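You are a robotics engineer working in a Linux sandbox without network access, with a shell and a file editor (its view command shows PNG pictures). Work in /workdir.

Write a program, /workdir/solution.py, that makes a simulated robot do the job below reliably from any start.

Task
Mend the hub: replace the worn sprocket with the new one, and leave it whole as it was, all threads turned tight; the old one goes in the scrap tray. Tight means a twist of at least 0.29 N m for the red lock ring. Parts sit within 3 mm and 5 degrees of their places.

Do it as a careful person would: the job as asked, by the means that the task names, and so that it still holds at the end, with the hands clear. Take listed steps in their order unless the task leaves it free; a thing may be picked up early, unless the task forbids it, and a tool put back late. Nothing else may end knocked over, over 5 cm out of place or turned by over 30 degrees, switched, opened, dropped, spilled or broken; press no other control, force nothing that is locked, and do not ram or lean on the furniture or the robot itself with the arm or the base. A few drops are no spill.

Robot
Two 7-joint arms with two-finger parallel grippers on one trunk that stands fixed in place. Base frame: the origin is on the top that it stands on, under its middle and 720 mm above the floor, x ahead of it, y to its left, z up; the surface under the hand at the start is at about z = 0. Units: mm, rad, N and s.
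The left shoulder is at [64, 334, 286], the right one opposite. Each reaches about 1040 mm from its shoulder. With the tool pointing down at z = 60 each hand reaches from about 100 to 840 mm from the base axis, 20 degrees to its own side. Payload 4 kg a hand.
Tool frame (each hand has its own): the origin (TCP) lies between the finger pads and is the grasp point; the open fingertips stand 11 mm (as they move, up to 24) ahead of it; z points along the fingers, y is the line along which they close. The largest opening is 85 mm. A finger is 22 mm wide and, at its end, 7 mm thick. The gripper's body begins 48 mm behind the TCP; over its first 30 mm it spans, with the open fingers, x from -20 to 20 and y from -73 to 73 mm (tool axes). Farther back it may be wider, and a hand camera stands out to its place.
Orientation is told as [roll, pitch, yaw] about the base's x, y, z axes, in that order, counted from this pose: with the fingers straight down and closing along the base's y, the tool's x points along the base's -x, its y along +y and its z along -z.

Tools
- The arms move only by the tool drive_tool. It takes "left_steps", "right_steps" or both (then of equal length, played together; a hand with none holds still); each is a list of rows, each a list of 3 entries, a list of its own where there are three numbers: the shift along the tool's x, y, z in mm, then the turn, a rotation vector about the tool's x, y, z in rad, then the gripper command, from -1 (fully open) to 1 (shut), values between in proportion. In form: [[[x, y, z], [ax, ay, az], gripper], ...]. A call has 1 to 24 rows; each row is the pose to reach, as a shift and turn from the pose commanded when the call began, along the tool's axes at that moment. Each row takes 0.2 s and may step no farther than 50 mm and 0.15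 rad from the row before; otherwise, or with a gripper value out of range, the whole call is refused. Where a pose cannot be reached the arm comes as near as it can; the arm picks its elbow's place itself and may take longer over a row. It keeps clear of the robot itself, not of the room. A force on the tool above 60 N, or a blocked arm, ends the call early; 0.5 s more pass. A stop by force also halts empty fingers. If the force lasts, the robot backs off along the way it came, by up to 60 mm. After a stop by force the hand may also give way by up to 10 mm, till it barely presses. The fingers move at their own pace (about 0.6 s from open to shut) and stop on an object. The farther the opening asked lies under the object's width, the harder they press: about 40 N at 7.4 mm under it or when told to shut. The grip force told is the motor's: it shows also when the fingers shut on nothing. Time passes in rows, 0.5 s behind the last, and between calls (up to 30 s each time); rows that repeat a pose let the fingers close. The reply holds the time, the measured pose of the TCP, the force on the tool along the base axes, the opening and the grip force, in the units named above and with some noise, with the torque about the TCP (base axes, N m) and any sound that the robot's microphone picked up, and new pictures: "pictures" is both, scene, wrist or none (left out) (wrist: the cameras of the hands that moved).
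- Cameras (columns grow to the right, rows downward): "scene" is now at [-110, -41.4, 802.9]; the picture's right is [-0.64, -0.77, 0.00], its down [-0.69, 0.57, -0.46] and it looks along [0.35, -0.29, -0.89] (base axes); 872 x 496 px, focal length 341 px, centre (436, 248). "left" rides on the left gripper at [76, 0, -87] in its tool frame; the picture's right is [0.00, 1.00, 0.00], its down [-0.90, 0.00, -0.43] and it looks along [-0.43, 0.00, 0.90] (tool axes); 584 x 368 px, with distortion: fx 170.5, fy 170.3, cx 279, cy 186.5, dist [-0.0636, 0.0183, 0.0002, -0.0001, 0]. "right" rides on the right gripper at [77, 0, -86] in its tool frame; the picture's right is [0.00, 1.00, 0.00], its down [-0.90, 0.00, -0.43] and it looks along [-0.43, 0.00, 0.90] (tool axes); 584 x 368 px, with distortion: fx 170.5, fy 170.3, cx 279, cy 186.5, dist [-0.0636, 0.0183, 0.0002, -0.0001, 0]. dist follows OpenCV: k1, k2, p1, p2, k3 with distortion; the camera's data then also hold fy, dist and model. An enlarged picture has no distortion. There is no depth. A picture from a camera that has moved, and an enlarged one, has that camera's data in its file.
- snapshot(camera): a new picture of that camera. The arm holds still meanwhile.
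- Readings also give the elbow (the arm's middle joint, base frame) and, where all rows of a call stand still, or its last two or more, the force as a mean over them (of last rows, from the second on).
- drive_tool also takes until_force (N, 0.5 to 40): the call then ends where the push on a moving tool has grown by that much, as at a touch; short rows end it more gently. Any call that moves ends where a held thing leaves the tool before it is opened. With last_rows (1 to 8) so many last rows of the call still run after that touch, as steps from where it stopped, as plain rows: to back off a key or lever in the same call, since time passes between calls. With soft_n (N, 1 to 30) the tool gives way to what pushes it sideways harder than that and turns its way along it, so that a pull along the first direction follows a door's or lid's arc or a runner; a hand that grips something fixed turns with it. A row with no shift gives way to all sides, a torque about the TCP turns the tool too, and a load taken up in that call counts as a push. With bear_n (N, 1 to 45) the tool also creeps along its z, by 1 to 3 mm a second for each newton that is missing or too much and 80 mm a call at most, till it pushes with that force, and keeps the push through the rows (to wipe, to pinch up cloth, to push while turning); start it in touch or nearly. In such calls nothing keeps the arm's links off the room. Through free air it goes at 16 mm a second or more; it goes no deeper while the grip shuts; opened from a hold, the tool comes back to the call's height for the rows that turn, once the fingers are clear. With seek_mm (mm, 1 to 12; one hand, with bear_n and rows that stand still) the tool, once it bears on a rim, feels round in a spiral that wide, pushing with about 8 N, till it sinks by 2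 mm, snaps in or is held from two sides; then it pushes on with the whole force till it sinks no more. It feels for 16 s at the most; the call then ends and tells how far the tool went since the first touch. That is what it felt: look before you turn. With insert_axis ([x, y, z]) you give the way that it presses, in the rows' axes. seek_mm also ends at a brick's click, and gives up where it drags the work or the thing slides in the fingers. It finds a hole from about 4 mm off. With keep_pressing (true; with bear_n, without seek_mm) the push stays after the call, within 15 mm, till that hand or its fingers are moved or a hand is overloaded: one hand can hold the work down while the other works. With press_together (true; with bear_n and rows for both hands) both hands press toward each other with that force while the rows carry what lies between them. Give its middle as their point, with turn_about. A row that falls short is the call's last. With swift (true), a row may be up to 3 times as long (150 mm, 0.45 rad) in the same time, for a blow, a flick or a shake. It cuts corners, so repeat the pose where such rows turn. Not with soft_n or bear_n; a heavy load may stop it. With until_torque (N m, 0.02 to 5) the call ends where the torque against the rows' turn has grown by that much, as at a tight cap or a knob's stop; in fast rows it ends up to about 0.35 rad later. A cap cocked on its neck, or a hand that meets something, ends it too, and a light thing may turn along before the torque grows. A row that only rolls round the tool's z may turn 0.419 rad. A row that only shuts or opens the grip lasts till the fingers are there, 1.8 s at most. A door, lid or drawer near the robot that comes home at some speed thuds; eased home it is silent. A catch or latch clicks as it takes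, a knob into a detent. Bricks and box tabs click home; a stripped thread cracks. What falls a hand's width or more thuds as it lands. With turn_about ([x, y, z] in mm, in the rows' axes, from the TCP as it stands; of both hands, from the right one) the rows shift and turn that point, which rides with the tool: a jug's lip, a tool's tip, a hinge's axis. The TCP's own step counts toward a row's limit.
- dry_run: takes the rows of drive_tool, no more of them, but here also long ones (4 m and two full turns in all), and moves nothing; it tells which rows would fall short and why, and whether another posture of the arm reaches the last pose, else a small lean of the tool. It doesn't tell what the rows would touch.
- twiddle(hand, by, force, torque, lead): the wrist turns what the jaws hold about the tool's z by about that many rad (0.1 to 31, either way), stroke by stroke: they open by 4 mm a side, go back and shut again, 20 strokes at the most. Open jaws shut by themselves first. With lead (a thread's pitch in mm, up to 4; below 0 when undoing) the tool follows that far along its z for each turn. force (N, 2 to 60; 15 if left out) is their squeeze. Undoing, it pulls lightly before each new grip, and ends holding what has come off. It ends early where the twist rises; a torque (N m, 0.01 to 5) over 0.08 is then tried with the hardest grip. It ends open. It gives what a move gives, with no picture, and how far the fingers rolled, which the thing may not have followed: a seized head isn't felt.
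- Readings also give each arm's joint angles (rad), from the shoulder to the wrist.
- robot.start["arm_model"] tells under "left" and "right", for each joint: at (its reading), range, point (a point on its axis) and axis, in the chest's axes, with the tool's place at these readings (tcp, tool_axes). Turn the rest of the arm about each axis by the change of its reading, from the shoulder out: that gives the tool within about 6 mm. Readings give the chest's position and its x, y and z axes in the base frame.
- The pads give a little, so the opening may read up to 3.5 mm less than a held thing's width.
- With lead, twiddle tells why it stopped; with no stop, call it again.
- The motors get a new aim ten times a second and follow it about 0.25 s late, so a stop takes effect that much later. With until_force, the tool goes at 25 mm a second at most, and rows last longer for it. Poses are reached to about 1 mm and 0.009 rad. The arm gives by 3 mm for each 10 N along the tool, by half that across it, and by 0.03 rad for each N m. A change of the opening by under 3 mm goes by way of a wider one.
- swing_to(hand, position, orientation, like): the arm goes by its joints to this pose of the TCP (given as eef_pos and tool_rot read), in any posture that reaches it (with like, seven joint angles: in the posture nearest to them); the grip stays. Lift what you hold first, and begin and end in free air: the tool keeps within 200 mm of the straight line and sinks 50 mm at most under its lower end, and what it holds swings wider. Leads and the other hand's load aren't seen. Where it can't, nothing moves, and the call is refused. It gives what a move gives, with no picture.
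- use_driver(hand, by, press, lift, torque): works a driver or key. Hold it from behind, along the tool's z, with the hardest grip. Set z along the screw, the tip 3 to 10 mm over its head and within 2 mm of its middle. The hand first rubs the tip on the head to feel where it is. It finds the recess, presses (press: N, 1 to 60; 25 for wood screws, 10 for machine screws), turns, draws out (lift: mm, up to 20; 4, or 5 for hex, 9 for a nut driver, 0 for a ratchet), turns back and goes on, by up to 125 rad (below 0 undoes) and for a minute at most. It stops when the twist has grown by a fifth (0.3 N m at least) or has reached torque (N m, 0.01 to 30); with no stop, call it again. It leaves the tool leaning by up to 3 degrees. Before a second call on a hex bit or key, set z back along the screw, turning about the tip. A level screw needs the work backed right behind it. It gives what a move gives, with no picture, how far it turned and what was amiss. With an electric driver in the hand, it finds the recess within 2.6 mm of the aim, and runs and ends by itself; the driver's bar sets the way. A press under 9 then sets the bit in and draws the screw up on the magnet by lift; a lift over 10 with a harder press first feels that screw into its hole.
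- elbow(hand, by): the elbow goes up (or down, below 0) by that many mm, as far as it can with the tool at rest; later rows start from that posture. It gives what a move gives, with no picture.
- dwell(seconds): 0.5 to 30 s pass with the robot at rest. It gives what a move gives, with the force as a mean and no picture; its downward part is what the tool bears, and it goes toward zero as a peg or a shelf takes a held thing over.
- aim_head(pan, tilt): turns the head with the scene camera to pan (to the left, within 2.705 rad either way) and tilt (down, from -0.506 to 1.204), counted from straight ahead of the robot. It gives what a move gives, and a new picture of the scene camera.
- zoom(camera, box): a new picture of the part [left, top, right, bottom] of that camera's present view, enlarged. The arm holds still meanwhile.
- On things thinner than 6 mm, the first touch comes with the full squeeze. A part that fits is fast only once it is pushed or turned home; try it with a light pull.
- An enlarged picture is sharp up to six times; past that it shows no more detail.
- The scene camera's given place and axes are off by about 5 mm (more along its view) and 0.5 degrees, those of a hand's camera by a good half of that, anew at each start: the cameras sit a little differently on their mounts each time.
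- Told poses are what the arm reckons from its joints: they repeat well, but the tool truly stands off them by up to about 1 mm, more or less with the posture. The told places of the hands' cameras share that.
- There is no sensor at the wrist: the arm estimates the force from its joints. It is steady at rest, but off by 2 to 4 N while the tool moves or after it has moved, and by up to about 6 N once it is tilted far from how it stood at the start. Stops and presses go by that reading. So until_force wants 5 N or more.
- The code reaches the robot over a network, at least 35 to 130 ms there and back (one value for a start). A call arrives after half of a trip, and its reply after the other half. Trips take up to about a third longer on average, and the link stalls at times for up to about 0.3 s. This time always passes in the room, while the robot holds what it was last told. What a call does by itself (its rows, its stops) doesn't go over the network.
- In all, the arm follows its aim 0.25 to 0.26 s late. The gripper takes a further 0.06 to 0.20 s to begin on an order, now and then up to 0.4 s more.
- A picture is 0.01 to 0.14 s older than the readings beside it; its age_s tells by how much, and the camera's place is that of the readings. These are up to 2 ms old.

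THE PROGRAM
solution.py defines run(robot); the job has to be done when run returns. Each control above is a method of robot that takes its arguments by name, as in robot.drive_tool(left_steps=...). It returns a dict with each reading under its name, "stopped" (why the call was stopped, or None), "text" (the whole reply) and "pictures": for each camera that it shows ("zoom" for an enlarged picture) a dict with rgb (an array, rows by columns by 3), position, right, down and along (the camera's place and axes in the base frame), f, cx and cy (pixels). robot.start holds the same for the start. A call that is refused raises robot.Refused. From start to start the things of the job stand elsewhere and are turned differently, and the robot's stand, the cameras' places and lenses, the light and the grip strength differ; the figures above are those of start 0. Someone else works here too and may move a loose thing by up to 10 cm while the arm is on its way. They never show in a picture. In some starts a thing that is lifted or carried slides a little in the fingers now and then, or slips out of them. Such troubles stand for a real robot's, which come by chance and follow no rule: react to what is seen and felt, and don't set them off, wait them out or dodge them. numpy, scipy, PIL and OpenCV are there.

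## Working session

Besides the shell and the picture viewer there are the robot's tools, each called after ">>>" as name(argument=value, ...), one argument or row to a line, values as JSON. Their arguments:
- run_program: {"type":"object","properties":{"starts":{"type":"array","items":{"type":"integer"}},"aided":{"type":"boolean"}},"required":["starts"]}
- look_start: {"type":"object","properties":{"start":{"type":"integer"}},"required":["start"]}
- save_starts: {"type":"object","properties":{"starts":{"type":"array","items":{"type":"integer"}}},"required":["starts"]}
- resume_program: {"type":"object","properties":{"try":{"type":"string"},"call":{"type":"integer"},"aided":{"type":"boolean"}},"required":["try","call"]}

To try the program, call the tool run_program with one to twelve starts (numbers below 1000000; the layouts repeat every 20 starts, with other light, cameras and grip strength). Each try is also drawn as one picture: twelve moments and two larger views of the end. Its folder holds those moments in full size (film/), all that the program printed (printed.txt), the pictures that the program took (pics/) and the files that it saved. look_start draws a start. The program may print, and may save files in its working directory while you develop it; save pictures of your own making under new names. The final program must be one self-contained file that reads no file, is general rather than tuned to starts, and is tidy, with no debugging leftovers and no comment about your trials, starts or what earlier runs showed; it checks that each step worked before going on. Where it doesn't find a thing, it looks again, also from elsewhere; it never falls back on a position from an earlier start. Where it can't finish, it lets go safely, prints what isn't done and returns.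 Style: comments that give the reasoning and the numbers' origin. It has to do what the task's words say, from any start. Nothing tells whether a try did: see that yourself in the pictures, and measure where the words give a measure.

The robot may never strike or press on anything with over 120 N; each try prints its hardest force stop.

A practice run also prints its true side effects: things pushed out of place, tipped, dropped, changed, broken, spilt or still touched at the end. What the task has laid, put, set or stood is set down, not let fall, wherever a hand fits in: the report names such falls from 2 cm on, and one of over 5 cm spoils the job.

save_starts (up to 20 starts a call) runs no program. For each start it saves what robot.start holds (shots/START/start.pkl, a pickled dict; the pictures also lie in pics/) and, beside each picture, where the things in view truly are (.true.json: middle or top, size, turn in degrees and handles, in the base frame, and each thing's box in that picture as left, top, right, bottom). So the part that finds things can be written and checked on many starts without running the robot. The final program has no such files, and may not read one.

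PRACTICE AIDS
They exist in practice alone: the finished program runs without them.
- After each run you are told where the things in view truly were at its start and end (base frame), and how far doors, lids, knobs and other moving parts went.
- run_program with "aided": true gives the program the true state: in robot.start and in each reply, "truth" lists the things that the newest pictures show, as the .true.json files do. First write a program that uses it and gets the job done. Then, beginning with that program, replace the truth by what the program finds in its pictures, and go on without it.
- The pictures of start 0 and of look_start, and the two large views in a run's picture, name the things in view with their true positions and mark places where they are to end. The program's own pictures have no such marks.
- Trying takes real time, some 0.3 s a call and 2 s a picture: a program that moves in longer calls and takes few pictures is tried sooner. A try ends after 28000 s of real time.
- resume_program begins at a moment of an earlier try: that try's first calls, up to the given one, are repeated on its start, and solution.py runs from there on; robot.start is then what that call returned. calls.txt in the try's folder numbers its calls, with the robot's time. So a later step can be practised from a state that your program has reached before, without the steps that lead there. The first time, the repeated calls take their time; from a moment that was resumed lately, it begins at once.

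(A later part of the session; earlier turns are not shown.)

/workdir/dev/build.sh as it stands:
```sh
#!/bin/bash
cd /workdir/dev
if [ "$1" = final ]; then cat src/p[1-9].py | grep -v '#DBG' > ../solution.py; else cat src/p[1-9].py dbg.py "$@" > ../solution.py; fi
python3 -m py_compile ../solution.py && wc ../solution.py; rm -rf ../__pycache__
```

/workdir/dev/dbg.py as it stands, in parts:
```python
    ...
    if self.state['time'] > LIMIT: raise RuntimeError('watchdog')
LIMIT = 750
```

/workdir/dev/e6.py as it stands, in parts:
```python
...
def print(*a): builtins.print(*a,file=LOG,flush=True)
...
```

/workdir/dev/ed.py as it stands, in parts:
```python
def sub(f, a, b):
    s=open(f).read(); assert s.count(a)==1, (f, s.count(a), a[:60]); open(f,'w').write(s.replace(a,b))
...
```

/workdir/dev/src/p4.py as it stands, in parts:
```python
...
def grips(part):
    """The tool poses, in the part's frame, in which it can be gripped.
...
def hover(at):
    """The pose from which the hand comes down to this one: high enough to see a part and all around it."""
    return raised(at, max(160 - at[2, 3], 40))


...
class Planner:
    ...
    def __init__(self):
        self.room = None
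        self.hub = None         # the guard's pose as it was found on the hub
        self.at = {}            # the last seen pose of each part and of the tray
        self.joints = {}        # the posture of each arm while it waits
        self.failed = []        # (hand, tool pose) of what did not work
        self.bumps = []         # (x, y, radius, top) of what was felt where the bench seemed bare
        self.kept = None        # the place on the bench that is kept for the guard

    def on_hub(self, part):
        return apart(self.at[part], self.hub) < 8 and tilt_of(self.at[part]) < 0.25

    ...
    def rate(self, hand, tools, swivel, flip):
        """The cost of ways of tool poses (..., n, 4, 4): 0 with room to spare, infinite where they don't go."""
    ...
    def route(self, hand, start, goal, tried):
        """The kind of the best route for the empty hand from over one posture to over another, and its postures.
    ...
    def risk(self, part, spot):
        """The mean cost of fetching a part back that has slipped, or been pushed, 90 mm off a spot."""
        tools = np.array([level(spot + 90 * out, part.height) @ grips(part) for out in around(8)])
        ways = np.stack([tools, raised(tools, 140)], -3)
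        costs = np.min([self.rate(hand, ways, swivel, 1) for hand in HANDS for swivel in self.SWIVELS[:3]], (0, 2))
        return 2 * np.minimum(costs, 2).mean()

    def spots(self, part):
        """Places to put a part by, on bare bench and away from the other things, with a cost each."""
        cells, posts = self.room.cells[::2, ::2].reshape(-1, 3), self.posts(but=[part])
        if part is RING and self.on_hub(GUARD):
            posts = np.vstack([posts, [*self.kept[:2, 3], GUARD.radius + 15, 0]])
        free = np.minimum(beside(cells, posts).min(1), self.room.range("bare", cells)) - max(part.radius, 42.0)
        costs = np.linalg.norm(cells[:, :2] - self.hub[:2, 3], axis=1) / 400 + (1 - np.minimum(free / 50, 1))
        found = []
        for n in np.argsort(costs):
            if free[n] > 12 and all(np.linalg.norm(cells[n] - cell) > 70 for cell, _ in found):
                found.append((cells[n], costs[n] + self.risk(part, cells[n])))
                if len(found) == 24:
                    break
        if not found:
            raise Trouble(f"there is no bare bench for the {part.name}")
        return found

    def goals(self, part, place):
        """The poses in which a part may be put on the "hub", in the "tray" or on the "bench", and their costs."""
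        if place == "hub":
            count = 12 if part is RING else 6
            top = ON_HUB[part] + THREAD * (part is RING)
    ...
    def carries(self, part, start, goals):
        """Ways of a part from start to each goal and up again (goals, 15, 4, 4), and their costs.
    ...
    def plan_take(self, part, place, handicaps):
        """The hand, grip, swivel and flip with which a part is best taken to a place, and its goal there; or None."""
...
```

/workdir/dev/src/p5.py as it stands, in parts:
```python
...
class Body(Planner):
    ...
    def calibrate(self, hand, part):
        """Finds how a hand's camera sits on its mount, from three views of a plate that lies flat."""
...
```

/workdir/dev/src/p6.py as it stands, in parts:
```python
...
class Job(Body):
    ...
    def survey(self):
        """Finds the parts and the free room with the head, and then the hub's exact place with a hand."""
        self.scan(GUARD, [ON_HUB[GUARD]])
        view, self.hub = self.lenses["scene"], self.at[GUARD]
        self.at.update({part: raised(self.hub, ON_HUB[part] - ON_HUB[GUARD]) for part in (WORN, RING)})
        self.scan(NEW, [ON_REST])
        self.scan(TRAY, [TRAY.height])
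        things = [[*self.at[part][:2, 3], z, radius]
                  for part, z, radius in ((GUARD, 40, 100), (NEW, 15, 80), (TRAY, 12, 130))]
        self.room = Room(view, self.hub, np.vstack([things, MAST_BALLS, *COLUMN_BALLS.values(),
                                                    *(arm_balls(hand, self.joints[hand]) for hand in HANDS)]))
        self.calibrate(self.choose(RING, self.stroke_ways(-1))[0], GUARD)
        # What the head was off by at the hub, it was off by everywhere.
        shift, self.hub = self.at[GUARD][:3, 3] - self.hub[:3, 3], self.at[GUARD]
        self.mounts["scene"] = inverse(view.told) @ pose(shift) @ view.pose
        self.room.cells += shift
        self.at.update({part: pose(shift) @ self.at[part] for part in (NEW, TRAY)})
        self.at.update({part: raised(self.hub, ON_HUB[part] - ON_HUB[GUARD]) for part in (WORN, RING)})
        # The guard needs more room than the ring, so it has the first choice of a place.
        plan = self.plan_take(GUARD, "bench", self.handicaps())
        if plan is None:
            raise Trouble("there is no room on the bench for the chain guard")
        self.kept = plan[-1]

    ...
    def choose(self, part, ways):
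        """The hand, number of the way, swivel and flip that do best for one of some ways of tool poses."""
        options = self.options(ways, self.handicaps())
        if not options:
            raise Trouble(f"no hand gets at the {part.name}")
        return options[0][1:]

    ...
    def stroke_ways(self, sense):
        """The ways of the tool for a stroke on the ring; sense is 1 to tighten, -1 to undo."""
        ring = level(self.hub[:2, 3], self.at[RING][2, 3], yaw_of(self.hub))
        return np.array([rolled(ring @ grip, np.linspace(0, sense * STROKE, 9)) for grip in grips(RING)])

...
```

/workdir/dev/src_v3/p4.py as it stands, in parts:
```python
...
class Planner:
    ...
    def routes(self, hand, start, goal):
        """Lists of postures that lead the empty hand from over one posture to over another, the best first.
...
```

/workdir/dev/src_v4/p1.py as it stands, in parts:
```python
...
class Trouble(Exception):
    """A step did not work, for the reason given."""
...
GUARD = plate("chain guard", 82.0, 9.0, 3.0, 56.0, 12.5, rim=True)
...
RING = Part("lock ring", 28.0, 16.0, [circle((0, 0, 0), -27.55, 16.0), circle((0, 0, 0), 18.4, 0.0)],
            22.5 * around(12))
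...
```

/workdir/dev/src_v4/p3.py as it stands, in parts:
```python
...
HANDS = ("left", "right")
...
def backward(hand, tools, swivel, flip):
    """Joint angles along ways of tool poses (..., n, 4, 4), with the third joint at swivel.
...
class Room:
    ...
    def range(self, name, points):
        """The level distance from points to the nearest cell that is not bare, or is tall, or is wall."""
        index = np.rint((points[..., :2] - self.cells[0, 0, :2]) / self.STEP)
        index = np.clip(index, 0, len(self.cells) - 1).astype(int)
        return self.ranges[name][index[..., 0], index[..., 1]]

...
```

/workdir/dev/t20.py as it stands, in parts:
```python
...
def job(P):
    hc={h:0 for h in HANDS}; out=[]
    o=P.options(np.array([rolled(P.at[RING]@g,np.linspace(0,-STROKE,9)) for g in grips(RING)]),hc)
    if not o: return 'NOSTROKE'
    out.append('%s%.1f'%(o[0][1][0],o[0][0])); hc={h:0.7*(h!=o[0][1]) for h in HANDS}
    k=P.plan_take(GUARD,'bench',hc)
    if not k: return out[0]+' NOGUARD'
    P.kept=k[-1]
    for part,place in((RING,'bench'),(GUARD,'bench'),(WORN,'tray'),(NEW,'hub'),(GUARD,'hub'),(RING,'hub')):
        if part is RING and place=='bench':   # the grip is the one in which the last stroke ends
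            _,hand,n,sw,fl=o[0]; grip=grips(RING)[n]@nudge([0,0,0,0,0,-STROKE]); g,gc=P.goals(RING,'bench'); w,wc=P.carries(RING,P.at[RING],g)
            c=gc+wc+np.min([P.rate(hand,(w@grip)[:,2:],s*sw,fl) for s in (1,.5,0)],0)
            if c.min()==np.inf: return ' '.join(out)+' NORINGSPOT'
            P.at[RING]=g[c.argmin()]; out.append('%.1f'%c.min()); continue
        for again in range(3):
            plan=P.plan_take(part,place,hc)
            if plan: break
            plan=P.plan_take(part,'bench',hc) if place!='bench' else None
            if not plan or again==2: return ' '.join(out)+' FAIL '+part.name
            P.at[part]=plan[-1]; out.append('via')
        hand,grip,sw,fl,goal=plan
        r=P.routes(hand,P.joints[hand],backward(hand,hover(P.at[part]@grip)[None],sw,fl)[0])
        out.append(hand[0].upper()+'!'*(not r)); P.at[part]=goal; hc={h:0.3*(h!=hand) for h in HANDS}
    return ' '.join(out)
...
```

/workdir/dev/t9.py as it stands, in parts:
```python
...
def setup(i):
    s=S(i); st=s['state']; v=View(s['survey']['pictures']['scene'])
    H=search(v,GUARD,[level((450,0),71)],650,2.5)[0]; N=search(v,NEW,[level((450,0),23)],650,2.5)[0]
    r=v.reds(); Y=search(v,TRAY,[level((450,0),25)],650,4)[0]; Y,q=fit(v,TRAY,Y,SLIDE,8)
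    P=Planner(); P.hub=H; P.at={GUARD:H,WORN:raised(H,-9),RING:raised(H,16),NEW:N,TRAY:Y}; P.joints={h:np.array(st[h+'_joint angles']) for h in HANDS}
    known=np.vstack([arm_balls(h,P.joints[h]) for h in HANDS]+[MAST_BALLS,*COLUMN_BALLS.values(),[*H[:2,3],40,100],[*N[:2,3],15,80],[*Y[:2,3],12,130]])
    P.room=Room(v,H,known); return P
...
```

```bash
cd /workdir/dev; cat > /tmp/e.py <<'EOF'
from ed import *
sub('src/p4.py', '''        if part is RING and self.on_hub(GUARD):
            posts''', '''        if part is RING and self.kept is not None and self.on_hub(GUARD):
            posts''')
sub('src/p4.py', '''            raise Trouble(f"there is no bare bench for the {part.name}")
        return found
''', '''            raise Trouble(f"there is no bare bench for the {part.name}")
        if part is GUARD and self.kept is None:     # it has the first choice, but should leave the ring a good place
            others = self.spots(RING)
            return [(cell, cost + min(its + 5 * (math.dist(cell, other) < 175) for other, its in others))
                    for cell, cost in found]
        return found
''')
EOF
PYTHONPATH=. python3 /tmp/e.py && ./build.sh && (for a in "20 21 22 23 24" "25 26 27 28 29" "30 31 32 33 34" "35 36 37 38 39"; do OMP_NUM_THREADS=1 python3 t14.py $a > "/tmp/o_${a:0:2}.txt" 2>&1 & done; wait; cat /tmp/o_2?.txt /tmp/o_3?.txt | cut -c1-170)
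cat > t26.py <<'EOF'
from t9 import *
for i in map(int,sys.argv[1:]):
    P=setup(i); print(i,'ring',[(int(c[0]),int(c[1]),round(k,1)) for c,k in P.spots(RING)]); print('guard',[(int(c[0]),int(c[1]),round(k,1)) for c,k in P.spots(GUARD)])
EOF
python3 t26.py 35 23 21 | sed 's/np.float64//g'
```

```text
 1407  9933 75791 ../solution.py
20 [255. -90.] l 0.00 | lo L 0.0+ r011 j0.40 c129,138 @267(420,120)k0.0 T6 | ch L -0.5+ r011 j0.41 c79,176 @384(360,280)k0.0 T3 | wo R -0.5+ r011 j0.39 c55,149 | ne R 0.0
21 [605. 148.] l 0.00 | lo L 0.0+ r011 j0.78 c134,262 @238(660,380)k0.1 T3 | ch L 0.0+ r011 j0.41 c79,154 @237(500,360)k0.0 T2 | wo L 0.0+ r011 j0.36 c55,83 | ne L 0.0+ r
22 [ 215. -142.] l 0.00 | lo L 0.0+ r011 j0.32 c69,128 @310(380,120)k0.1 T6 | ch L -0.5+ r012 j0.45 c67,148 @435(320,280)k0.0 T3 | wo L 0.0+ r013 j0.38 c46,92 | ne L -0.5
23 [220.  52.] r 0.00 | lo R 0.0+ r011 j0.59 c40,74 @226(440,0)k1.7 T10 | ch L -0.5+ r011 j0.38 c79,152 @342(320,380)k0.0 T5 | wo L -0.5+ r011 j0.42 c55,36 | ne L 0.0+ r1
24 [265.   8.] l 0.00 | lo L 0.0+ r011 j0.16 c47,128 @529(400,520)k0.1 T4 | ch R 0.0+ r011 j0.33 c55,83 @475(540,-380)k0.0 | wo L 0.0+ r011 j0.45 c50,75 | ne R -0.5+ r012
25 [300. 358.] l 0.74 | lo L 0.0+ r011 j0.08 c68,118 @388(440,720)k0.0 T9 | ch L -0.5+ r011 j0.45 c69,170 @426(600,660)k0.0 T2 | wo R -1.0+ r013 j0.26 c55,33 | ne L -0.5+
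26 [600. 145.] l 0.00 | lo L 0.0+ r011 j0.78 c134,262 @242(660,380)k0.1 T3 | ch L 0.0+ r011 j0.42 c79,274 @297(840,320)k0.0 | wo L 0.0+ r012 j0.36 c55,84 | ne L -0.5+ r01
27 [498.  90.] l 0.00 | lo L 0.0+ r011 j0.52 c109,228 @215(600,280)k0.0 T4 | ch L 0.0+ r011 j0.32 c79,247 @213(400,280)k0.0 T2 | wo L -0.5+ r011 j0.64 c47,177 | ne L 0.0+
28 [ 252. -102.] l 0.00 | lo L 0.0+ r011 j0.31 c92,160 @229(360,100)k0.2 T11 | ch L 0.0+ r011 j0.46 c69,175 @375(500,180)k0.0 T2 | wo L -0.5+ r013 j0.46 c49,80 | ne L -0.
29 [550.  85.] l 0.00 | lo L 0.0+ r011 j0.45 c123,207 @251(640,320)k0.0 T3 | ch L 0.0+ r011 j0.39 c79,273 @223(440,280)k0.0 T2 | wo L -0.5+ r011 j0.63 c48,163 | ne L 0.0+
30 [555. 138.] l 0.00 | lo L 0.0+ r011 j0.42 c134,244 @228(660,340)k0.1 T3 | ch L 0.0+ r011 j0.37 c79,279 @223(460,340)k0.0 T2 | wo L 0.0+ r012 j0.29 c53,52 | ne L 0.0+ r
31 [590.  95.] l 0.00 | lo L 0.0+ r011 j0.45 c100,255 @225(600,320)k0.0 T4 | ch L 0.0+ r011 j0.36 c79,268 @279(800,280)k0.0 T2 | wo L 0.0+ r012 j0.46 c55,57 | ne L 0.0+ r
32 [ 220. -155.] l 0.00 | lo L 0.0+ r011 j0.34 c88,86 @273(360,80)k0.2 T6 | ch L -0.5+ r011 j0.47 c58,157 @412(340,240)k0.0 T2 | wo L 0.5+ r012 j0.33 c41,50 | ne L -0.5+ 
33 [562. 148.] l 0.00 | lo L 0.0+ r011 j0.73 c125,256 @239(620,380)k0.0 T3 | ch L 0.0+ r011 j0.38 c79,272 @293(800,320)k0.0 T3 | wo R 0.0+ r012 j0.52 c55,101 | ne L 0.5+ 
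34 [262. -95.] l 0.00 | lo L 0.0+ r011 j0.38 c67,168 @388(460,240)k0.1 T6 | ch L -0.5+ r012 j0.43 c76,183 @461(340,360)k0.0 T3 | wo L 0.5+ r011 j0.25 c40,83 | ne L 0.0+ r
35 [255. -92.] l 0.00 | lo L 0.0+ r011 j0.51 c98,51 @200(60,-140)k2.2 T10 | ch L 0.0+ r011 j0.35 c77,57 @487(480,340)k0.0 T5 | wo R -0.5+ r011 j0.38 c54,148 | ne R 0.0+ r
36 [612.  95.] l 0.00 | lo L 0.0+ r011 j0.41 c81,257 @227(480,280)k0.0 T3 | ch L 0.0+ r011 j0.49 c76,151 @293(840,280)k0.0 T3 | wo L 0.0+ r011 j0.51 c55,75 | ne L -0.5+ r
37 [605. 150.] l 0.12 | lo L 0.0+ r011 j0.79 c60,263 @217(660,360)k0.1 T3 | ch L 0.0+ r011 j0.41 c79,282 @234(500,360)k0.0 T2 | wo L 0.0+ r011 j0.27 c55,229 | ne L 0.0+ r
38 [210. -50.] l 0.00 | lo L 0.0+ r011 j0.34 c84,91 @518(500,380)k0.0 T5 | ch L -0.5+ r013 j0.53 c73,132 @326(360,240)k0.0 T3 | wo L 0.5+ r011 j0.30 c33,59 | ne L -0.5+ r
39 [252. -98.] l 0.00 | lo L 0.0+ r011 j0.36 c66,130 @400(520,200)k0.0 T3 | ch L -0.5+ r013 j0.49 c70,174 @480(400,360)k0.0 | wo R -0.5+ r011 j0.29 c50,128 | ne R -0.5+ r
35 ring [(60, -140, (2.7)), (160, 100, (2.4)), (100, 140, (3.7)), (160, 180, (3.1)), (100, -200, (2.8)), (400, 20, (3.1)), (520, 160, (2.6)), (60, 200, (3.1)), (180, 260, (4.6)), (240, 320, (4.0)), (500, 240, (1.1)), (20, -200, (3.1)), (580, 200, (2.3)), (220, 60, (3.2)), (460, 300, (1.2)), (480, -480, (2.3)), (300, 360, (3.1)), (400, 340, (1.6)), (360, -540, (1.4)), (560, 280, (1.2)), (440, -540, (1.2)), (440, -180, (3.7)), (660, 200, (3.2)), (360, 400, (2.5))]
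guard [(120, 160, (3.0)), (40, -160, (4.3)), (560, 200, (2.6)), (540, 280, (2.4)), (480, 340, (2.4)), (300, 380, (2.4)), (500, -520, (2.4)), (620, 240, (2.5)), (420, 380, (2.5)), (420, -580, (2.4)), (360, 420, (2.4)), (600, 320, (2.6)), (540, 380, (2.6)), (580, -540, (2.7)), (480, 420, (2.5)), (500, -600, (2.5)), (420, 460, (2.6)), (600, 420, (2.7)), (580, -620, (2.7)), (640, -580, (2.7)), (540, 460, (2.7)), (240, 340, (3.2)), (320, 480, (2.8)), (440, -660, (2.9))]
23 ring [(60, 160, (3.4)), (180, 240, (3.9)), (440, 0, (2.3)), (220, 300, (4.0)), (0, 200, (3.5)), (120, 200, (3.9)), (20, -160, (3.5)), (280, 340, (3.3)), (360, 340, (2.1)), (440, 320, (1.4)), (460, -100, (2.6)), (320, 400, (2.7)), (480, -180, (2.6)), (520, 300, (2.7)), (400, 400, (1.3)), (480, -260, (2.1)), (480, 380, (1.1)), (360, 460, (1.6)), (560, 360, (2.3)), (460, -340, (1.3)), (0, 120, (4.0)), (440, 460, (1.2)), (320, -400, (2.9)), (400, -380, (1.6))]
guard [(320, 380, (2.2)), (400, 380, (2.3)), (20, 180, (4.5)), (480, 340, (2.4)), (360, 440, (2.4)), (460, 420, (2.4)), (200, 260, (4.0)), (260, 340, (2.5)), (540, 380, (2.5)), (420, 480, (2.5)), (0, -160, (4.2)), (500, -340, (2.4)), (400, -420, (2.4)), (520, 460, (2.6)), (620, 380, (3.2)), (380, 540, (2.4)), (480, 520, (2.7)), (480, -420, (2.5)), (560, -380, (2.5)), (600, 460, (2.7)), (440, 580, (2.5)), (380, -500, (2.5)), (560, 520, (2.8)), (380, 620, (2.6))]
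21 ring [(520, 320, (1.2)), (600, 340, (1.0)), (580, -60, (2.3)), (740, -20, (3.5)), (800, 20, (4.6)), (440, 340, (0.8)), (660, 380, (0.7)), (860, 80, (4.7)), (500, -80, (2.4)), (660, -40, (3.7)), (840, -40, (4.8)), (920, 120, (4.8)), (900, 20, (4.8)), (380, 380, (1.6)), (420, -100, (2.6)), (320, 340, (2.7)), (560, 400, (0.9)), (960, 60, (4.9)), (900, -80, (4.9)), (980, 160, (4.9)), (480, 400, (1.0)), (960, -20, (5.0)), (300, -100, (2.7)), (240, 320, (3.3))]
guard [(840, 0, (3.5)), (900, 40, (3.6)), (540, 360, (3.1)), (900, -40, (4.6)), (460, 360, (1.6)), (960, 100, (4.6)), (960, 0, (4.9)), (620, 360, (1.8)), (1020, 140, (5.8)), (960, -80, (5.8)), (1020, 60, (5.8)), (1040, 220, (5.8)), (1020, -40, (5.9)), (760, -20, (4.1)), (1040, 300, (5.6)), (560, -60, (3.3)), (220, -120, (2.0)), (1080, 100, (5.9)), (280, 360, (2.0)), (1080, 20, (6.0)), (1020, -120, (6.0)), (1100, 180, (6.0)), (380, 360, (2.0)), (1100, 260, (6.0))]
```

```bash
cd /workdir/dev; cat > /tmp/e.py <<'EOF'
from ed import *
sub('src/p4.py', '''        costs = np.min([self.rate(hand, ways, swivel, 1) for hand in HANDS for swivel in self.SWIVELS[:3]], (0, 2))
''', '''        hands = [self.turner] if part is RING else HANDS
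        costs = np.min([self.rate(hand, ways, swivel, 1) for hand in hands for swivel in self.SWIVELS[:3]], (0, 2))
''')
sub('src/p4.py', '''        self.kept = None        #''', '''        self.turner = None      # the hand that does best at turning the ring
        self.kept = None        #''')
sub('src/p6.py', '''        self.calibrate(self.choose(RING, self.stroke_ways(-1))[0], GUARD)
''', '''        self.turner = self.choose(RING, self.stroke_ways(-1))[0]
        self.calibrate(self.turner, GUARD)
''')
sub('t14.py', "    P.kept=", "    P.turner=o[0][1]; P.kept=")
sub('t20.py', "    k=P.plan_take(GUARD,'bench',hc)", "    P.turner=o[0][1]; k=P.plan_take(GUARD,'bench',hc)")
sub('t20.py', "r=P.routes(hand,P.joints[hand],backward(hand,hover(P.at[part]@grip)[None],sw,fl)[0])", "r=None\n        with contextlib.suppress(Trouble): r=P.route(hand,P.joints[hand],backward(hand,hover(P.at[part]@grip)[None],sw,fl)[0],[])")
EOF
PYTHONPATH=. python3 /tmp/e.py && ./build.sh && (for a in "20 21 22 23 24" "25 26 27 28 29" "30 31 32 33 34" "35 36 37 38 39"; do OMP_NUM_THREADS=1 python3 t14.py $a > "/tmp/o_${a:0:2}.txt" 2>&1 & done; wait; cat /tmp/o_2?.txt /tmp/o_3?.txt | cut -c1-130); nproc
```

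```text
 1410  9958 75960 ../solution.py
20 [255. -90.] l 0.00 | lo L 0.0+ r011 j0.40 c129,138 @267(420,120)k0.0 T6 | ch L -0.5+ r011 j0.41 c79,176 @384(360,280)k0.0 T4 | 
21 [605. 148.] l 0.00 | lo L 0.0+ r011 j0.78 c134,262 @238(660,380)k0.1 T2 | ch L 0.0+ r011 j0.41 c79,154 @237(500,360)k0.0 T2 | w
22 [ 215. -142.] l 0.00 | lo L 0.0+ r011 j0.32 c69,128 @310(380,120)k0.1 T3 | ch L -0.5+ r012 j0.45 c67,148 @435(320,280)k0.0 T3 |
23 [220.  52.] r 0.00 | lo R 0.0+ r011 j0.36 c77,79 @470(480,-340)k0.3 T5 | ch L -0.5+ r011 j0.38 c79,152 @342(320,380)k0.0 T6 | w
24 [265.   8.] l 0.00 | lo L 0.0+ r011 j0.16 c47,128 @529(400,520)k0.1 T6 | ch R 0.0+ r011 j0.33 c55,83 @475(540,-380)k0.0 T2 | wo
25 [300. 358.] l 0.74 | lo L 0.0+ r011 j0.08 c68,118 @398(560,660)k0.1 T9 | ch L -0.5+ r011 j0.45 c69,170 @530(560,820)k0.0 T4 | w
26 [600. 145.] l 0.00 | lo L 0.0+ r011 j0.78 c134,262 @242(660,380)k0.1 T2 | ch L 0.0+ r011 j0.42 c79,274 @297(840,320)k0.0 T3 | w
27 [498.  90.] l 0.00 | lo L 0.0+ r011 j0.52 c109,228 @215(600,280)k0.0 T2 | ch L 0.0+ r011 j0.32 c79,247 @213(400,280)k0.0 T2 | w
28 [ 252. -102.] l 0.00 | lo L 0.0+ r011 j0.31 c92,160 @229(360,100)k0.2 T9 | ch L 0.0+ r011 j0.46 c69,175 @375(500,180)k0.0 T2 | 
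29 [550.  85.] l 0.00 | lo L 0.0+ r011 j0.45 c123,207 @251(640,320)k0.0 | ch L 0.0+ r011 j0.39 c79,273 @223(440,280)k0.0 T2 | wo L
30 [555. 138.] l 0.00 | lo L 0.0+ r011 j0.42 c134,244 @228(660,340)k0.1 T2 | ch L 0.0+ r011 j0.37 c79,279 @223(460,340)k0.0 T3 | w
31 [590.  95.] l 0.00 | lo L 0.0+ r011 j0.45 c100,255 @225(600,320)k0.0 T2 | ch L 0.0+ r011 j0.36 c79,268 @279(800,280)k0.0 T3 | w
32 [ 220. -155.] l 0.00 | lo L 0.0+ r011 j0.34 c88,86 @273(360,80)k0.2 T5 | ch L -0.5+ r011 j0.47 c58,157 @412(340,240)k0.0 T3 | w
33 [562. 148.] l 0.00 | lo L 0.0+ r011 j0.73 c125,256 @239(620,380)k0.0 T2 | ch L 0.0+ r011 j0.38 c79,272 @293(800,320)k0.0 | wo R
34 [262. -95.] l 0.00 | lo L 0.0+ r011 j0.38 c67,168 @388(460,240)k0.1 T5 | ch L -0.5+ r012 j0.43 c76,183 @461(340,360)k0.0 T3 | w
35 [255. -92.] l 0.00 | lo L 0.0+ r011 j0.51 c98,51 @200(60,-140)k2.2 T10 | ch L 0.0+ r011 j0.35 c77,57 @487(480,340)k0.0 T4 | wo 
36 [612.  95.] l 0.00 | lo L 0.0+ r011 j0.41 c81,257 @227(480,280)k0.0 T2 | ch L 0.0+ r011 j0.49 c76,151 @293(840,280)k0.0 T2 | wo
37 [605. 150.] l 0.12 | lo L 0.0+ r011 j0.79 c60,263 @217(660,360)k0.1 T2 | ch L 0.0+ r011 j0.41 c79,282 @234(500,360)k0.0 T2 | wo
38 [210. -50.] l 0.00 | lo L 0.0+ r011 j0.34 c84,91 @518(500,380)k0.0 T5 | ch L -0.5+ r013 j0.53 c73,132 @326(360,240)k0.0 T3 | wo
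39 [252. -98.] l 0.00 | lo L 0.0+ r011 j0.36 c66,130 @400(520,200)k0.0 T4 | ch L -0.5+ r013 j0.49 c70,174 @480(400,360)k0.0 T2 | w
2
```

```bash
cd /workdir/dev; cat > t26.py <<'EOF'
from t9 import *
for i in map(int,sys.argv[1:]):
    P=setup(i); P.turner='left'
    for part in (GUARD,RING):
        g,gc=P.goals(part,'bench'); w,wc=P.carries(part,P.at[part],g)
        a=np.min([P.rate('left',w@h,sw,1) for h in grips(part)[::1 if part is GUARD else 2] for sw in (0,-.5)],0)
        print(part.name)
        for k in range(len(g)//18):
            s=slice(18*k,18*k+18); print('  ',g[18*k,:2,3].round(),'spot %.1f way %.1f arm %.1f tot %.1f'%(gc[s].min(),wc[s].min(),a[s].min(),(gc+wc+a)[s].min()))
EOF
python3 t26.py 35
```

```text
chain guard
   [120. 160.] spot 3.0 way 0.2 arm 0.1 tot 3.2
   [  40. -160.] spot 4.3 way 0.2 arm 0.1 tot 4.6
   [560. 200.] spot 3.0 way inf arm 0.6 tot inf
   [540. 280.] spot 3.6 way 0.4 arm 0.2 tot 4.4
   [480. 340.] spot 3.8 way 0.0 arm 0.0 tot 3.9
   [300. 380.] spot 2.4 way 0.0 arm 0.1 tot 2.6
   [ 500. -520.] spot 2.4 way 0.5 arm inf tot inf
   [620. 240.] spot 2.8 way inf arm 0.6 tot inf
   [420. 380.] spot 3.6 way 0.0 arm 0.0 tot 3.7
   [ 420. -580.] spot 2.4 way 0.0 arm inf tot inf
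   [360. 420.] spot 2.4 way 0.0 arm 0.1 tot 2.6
   [600. 320.] spot 2.9 way 0.6 arm 0.2 tot 3.7
   [540. 380.] spot 3.7 way 0.0 arm 0.0 tot 3.8
   [ 580. -540.] spot 2.7 way inf arm inf tot inf
   [480. 420.] spot 2.5 way 0.0 arm 0.0 tot 2.7
   [ 500. -600.] spot 2.5 way 0.1 arm inf tot inf
   [420. 460.] spot 2.6 way 0.0 arm 0.0 tot 2.7
   [600. 420.] spot 2.7 way 0.1 arm 0.1 tot 2.8
   [ 580. -620.] spot 2.7 way 1.0 arm inf tot inf
   [ 640. -580.] spot 2.7 way inf arm inf tot inf
   [540. 460.] spot 2.7 way 0.0 arm 0.0 tot 2.8
   [240. 340.] spot 3.2 way 0.0 arm 0.2 tot 3.4
   [320. 480.] spot 2.8 way 0.0 arm 0.1 tot 3.0
   [ 440. -660.] spot 2.9 way 0.0 arm inf tot inf
lock ring
   [  60. -140.] spot 2.7 way 0.0 arm 0.1 tot 2.8
   [160. 100.] spot 3.2 way 0.0 arm 0.8 tot 4.1
   [100. 140.] spot 4.3 way 0.0 arm inf tot inf
   [160. 180.] spot 4.1 way 0.0 arm inf tot inf
   [ 100. -200.] spot 2.8 way 0.0 arm 0.5 tot 3.3
   [400.  20.] spot 3.1 way 0.0 arm 0.5 tot 3.6
   [520. 160.] spot 2.6 way 0.2 arm inf tot inf
   [ 60. 200.] spot 4.9 way 0.0 arm inf tot inf
   [180. 260.] spot 5.0 way 0.0 arm inf tot inf
   [240. 320.] spot 4.1 way 0.0 arm inf tot inf
   [500. 240.] spot 1.1 way 0.0 arm 0.1 tot 1.3
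   [  20. -200.] spot 3.1 way 0.0 arm 0.5 tot 3.5
   [580. 200.] spot 2.3 way 0.2 arm inf tot inf
   [220.  60.] spot 3.5 way 0.0 arm 0.2 tot 3.7
   [460. 300.] spot 1.2 way 0.0 arm 0.0 tot 1.2
   [ 480. -480.] spot 5.1 way 0.0 arm inf tot inf
   [300. 360.] spot 3.1 way 0.0 arm inf tot inf
   [400. 340.] spot 1.6 way 0.0 arm 0.1 tot 1.7
   [ 360. -540.] spot 5.1 way 0.0 arm inf tot inf
   [560. 280.] spot 1.2 way 0.0 arm 0.3 tot 1.6
   [ 440. -540.] spot 5.2 way 0.0 arm inf tot inf
   [ 440. -180.] spot 4.4 way 0.0 arm inf tot inf
   [660. 200.] spot 3.2 way inf arm inf tot inf
   [360. 400.] spot 2.5 way 0.0 arm 0.4 tot 2.9
```

```bash
cd /workdir/dev; cat > t26.py <<'EOF'
from t9 import *
P=setup(35); P.turner='left'; hc={'left':0,'right':.7}
pl=P.plan_take(GUARD,'bench',hc); print(pl[0],pl[2:4],pl[-1][:3,3]); P.kept=pl[-1]
part=RING
g,gc=P.goals(part,'bench'); w,wc=P.carries(part,P.at[part],g)
a=np.min([P.rate('left',w@h,sw,1) for h in grips(part)[::2] for sw in (0,-.5)],0)
for k in range(len(g)//18):
    s=slice(18*k,18*k+18); print('  ',g[18*k,:2,3].round(),'spot %.1f way %.1f arm %.1f tot %.1f'%(gc[s].min(),wc[s].min(),a[s].min(),(gc+wc+a)[s].min()))
EOF
python3 t26.py 35
```

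```text
left (0.0, 1) [480. 420.   9.]
   [  60. -140.] spot 2.7 way 0.0 arm 0.1 tot 2.8
   [160. 100.] spot 3.2 way 0.0 arm 0.8 tot 4.1
   [100. 140.] spot 4.3 way 0.0 arm inf tot inf
   [160. 180.] spot 4.1 way 0.0 arm inf tot inf
   [ 100. -200.] spot 2.8 way 0.0 arm 0.5 tot 3.3
   [400.  20.] spot 3.1 way 0.0 arm 0.5 tot 3.6
   [520. 160.] spot 2.6 way 0.2 arm inf tot inf
   [ 60. 200.] spot 4.9 way 0.0 arm inf tot inf
   [180. 260.] spot 5.0 way 0.0 arm inf tot inf
   [240. 320.] spot 4.1 way 0.0 arm inf tot inf
   [  20. -200.] spot 3.1 way 0.0 arm 0.5 tot 3.5
   [560. 220.] spot 1.8 way 0.0 arm 1.0 tot 3.0
   [600. 160.] spot 3.1 way inf arm inf tot inf
   [220.  60.] spot 3.5 way 0.0 arm 0.2 tot 3.7
   [ 480. -480.] spot 5.1 way 0.0 arm inf tot inf
   [300. 360.] spot 3.1 way 0.0 arm inf tot inf
   [ 360. -540.] spot 5.1 way 0.0 arm inf tot inf
   [ 440. -540.] spot 5.2 way 0.0 arm inf tot inf
   [ 440. -180.] spot 4.4 way 0.0 arm inf tot inf
   [640. 220.] spot 2.4 way 0.6 arm inf tot inf
   [ 20. 140.] spot 5.3 way 0.4 arm inf tot inf
   [ 560. -500.] spot 5.3 way 0.3 arm inf tot inf
   [   0. -100.] spot 3.7 way inf arm 1.3 tot inf
   [ 400. -600.] spot 5.3 way 0.0 arm inf tot inf
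```

```bash
cd /workdir/dev; sed -i 's/np.linalg.norm(cells\[n\] - cell) > 70 for/math.dist(cells[n], cell) > 50 for/; s/if len(found) == 24:/if len(found) == 48:/' src/p4.py; sed -n '/def risk/,/def goals/p' src/p4.py; ./build.sh && (for a in "20 21 22 23 24 25 26 27 28 29" "30 31 32 33 34 35 36 37 38 39"; do OMP_NUM_THREADS=1 python3 t14.py $a > "/tmp/o_${a:0:2}.txt" 2>&1 & done; wait; cat /tmp/o_20.txt /tmp/o_30.txt | cut -c1-130)
```

```text
    def risk(self, part, spot):
        """The mean cost of fetching a part back that has slipped, or been pushed, 90 mm off a spot."""
        tools = np.array([level(spot + 90 * out, part.height) @ grips(part) for out in around(8)])
        ways = np.stack([tools, raised(tools, 140)], -3)
        hands = [self.turner] if part is RING else HANDS
        costs = np.min([self.rate(hand, ways, swivel, 1) for hand in hands for swivel in self.SWIVELS[:3]], (0, 2))
        return 2 * np.minimum(costs, 2).mean()

    def spots(self, part):
        """Places to put a part by, on bare bench and away from the other things, with a cost each."""
        cells, posts = self.room.cells[::2, ::2].reshape(-1, 3), self.posts(but=[part])
        if part is RING and self.kept is not None and self.on_hub(GUARD):
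            posts = np.vstack([posts, [*self.kept[:2, 3], GUARD.radius + 15, 0]])
        free = np.minimum(beside(cells, posts).min(1), self.room.range("bare", cells)) - max(part.radius, 42.0)
        costs = np.linalg.norm(cells[:, :2] - self.hub[:2, 3], axis=1) / 400 + (1 - np.minimum(free / 50, 1))
        found = []
        for n in np.argsort(costs):
            if free[n] > 12 and all(math.dist(cells[n], cell) > 50 for cell, _ in found):
                found.append((cells[n], costs[n] + self.risk(part, cells[n])))
                if len(found) == 48:
                    break
        if not found:
            raise Trouble(f"there is no bare bench for the {part.name}")
        if part is GUARD and self.kept is None:     # it has the first choice, but should leave the ring a good place
            others = self.spots(RING)
            return [(cell, cost + min(its + 5 * (math.dist(cell, other) < 175) for other, its in others))
                    for cell, cost in found]
        return found

    def goals(self, part, place):
 1410  9957 75954 ../solution.py
20 [255. -90.] l 0.00 | lo L 0.0+ r011 j0.42 c122,138 @251(420,100)k0.0 T4 | ch L -0.5+ r011 j0.46 c79,176 @336(320,240)k0.0 T3 | 
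21 [605. 148.] l 0.00 | lo L 0.0+ r011 j0.73 c134,262 @213(620,360)k0.1 T2 | ch L 0.0+ r011 j0.37 c79,245 @257(460,360)k0.0 T3 | w
22 [ 215. -142.] l 0.00 | lo L 0.0+ r011 j0.42 c93,94 @481(480,260)k0.0 T4 | ch L 0.0+ r013 j0.57 c55,148 @302(420,80)k0.1 T2 | wo
23 [220.  52.] r 0.00 | lo R 0.0+ r011 j0.29 c111,79 @467(440,-360)k0.1 T8 | ch L -0.5+ r011 j0.38 c79,152 @342(320,380)k0.0 T5 | 
24 [265.   8.] l 0.00 | lo L 0.0+ r011 j0.16 c47,128 @529(400,520)k0.1 T9 | ch R 0.0+ r011 j0.31 c61,83 @491(540,-400)k0.0 T4 | wo
25 [300. 358.] l 0.74 | lo L 0.0+ r011 j0.08 c68,118 @422(480,740)k0.0 T8 | ch L -0.5+ r011 j0.45 c69,170 @426(620,640)k0.0 T2 | w
26 [600. 145.] l 0.00 | lo L 0.0+ r011 j0.59 c134,262 @238(560,380)k0.0 T2 | ch L 0.0+ r011 j0.42 c79,274 @297(840,320)k0.0 T2 | w
27 [498.  90.] l 0.00 | lo L 0.0+ r011 j0.52 c109,228 @215(600,280)k0.0 T2 | ch L 0.0+ r011 j0.32 c79,247 @213(400,280)k0.0 T2 | w
28 [ 252. -102.] l 0.00 | lo L 0.0+ r011 j0.34 c134,139 @211(360,80)k0.1 T4 | ch L 0.0+ r011 j0.48 c55,175 @360(500,160)k0.0 T2 | 
29 [550.  85.] l 0.00 | lo L 0.0+ r011 j0.45 c123,207 @251(640,320)k0.0 T2 | ch L 0.0+ r011 j0.39 c79,273 @223(440,280)k0.0 T2 | w
30 [555. 138.] l 0.00 | lo L 0.0+ r011 j0.41 c104,244 @212(620,340)k0.0 T2 | ch L 0.0+ r011 j0.37 c79,279 @223(460,340)k0.0 T2 | w
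31 [590.  95.] l 0.00 | lo L 0.0+ r011 j0.45 c105,255 @242(500,320)k0.0 T2 | ch L 0.0+ r011 j0.36 c79,268 @279(800,280)k0.0 T3 | w
32 [ 220. -155.] l 0.00 | lo L 0.0+ r011 j0.33 c77,121 @246(340,60)k0.2 T4 | ch L 0.0+ r011 j0.35 c58,157 @407(420,200)k0.0 T2 | w
33 [562. 148.] l 0.00 | lo L 0.0+ r011 j0.68 c125,256 @235(600,380)k0.0 T2 | ch L 0.0+ r011 j0.38 c79,272 @293(800,320)k0.0 T2 | w
34 [262. -95.] l 0.00 | lo L 0.0+ r011 j0.41 c66,146 @438(520,260)k0.1 T5 | ch L -0.5+ r013 j0.51 c76,183 @426(360,320)k0.0 T3 | w
35 [255. -92.] l 0.00 | lo L 0.0+ r011 j0.38 c55,139 @435(480,280)k0.0 T4 | ch L -0.5+ r014 j0.40 c48,176 @503(360,400)k0.0 T5 | w
36 [612.  95.] l 0.00 | lo L 0.0+ r011 j0.45 c107,257 @243(520,320)k0.0 T2 | ch L 0.0+ r011 j0.49 c76,151 @293(840,280)k0.0 T2 | w
37 [605. 150.] l 0.12 | lo L 0.0+ r011 j0.73 c60,263 @210(620,360)k0.1 T2 | ch L 0.0+ r011 j0.37 c79,245 @255(460,360)k0.0 T2 | wo
38 [210. -50.] l 0.00 | lo L 0.0+ r011 j0.39 c61,91 @498(520,340)k0.0 T4 | ch L -0.5+ r014 j0.54 c73,132 @308(360,220)k0.1 T3 | wo
39 [252. -98.] l 0.00 | lo L 0.0+ r011 j0.46 c83,138 @418(500,240)k0.0 T4 | ch L -0.5+ r013 j0.47 c70,174 @474(380,360)k0.0 T3 | w
```

```bash
cd /workdir/dev; ./build.sh final; python3 lint.py; sed -i 's/^LIMIT = 750/LIMIT = 1500/' dbg.py; ./build.sh
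```

```text
 1366  9590 72774 ../solution.py
unused ['_', 'run']
undefined ['refusal', 'trouble']
self attrs undefined []
long []
 1410  9957 75955 ../solution.py
```

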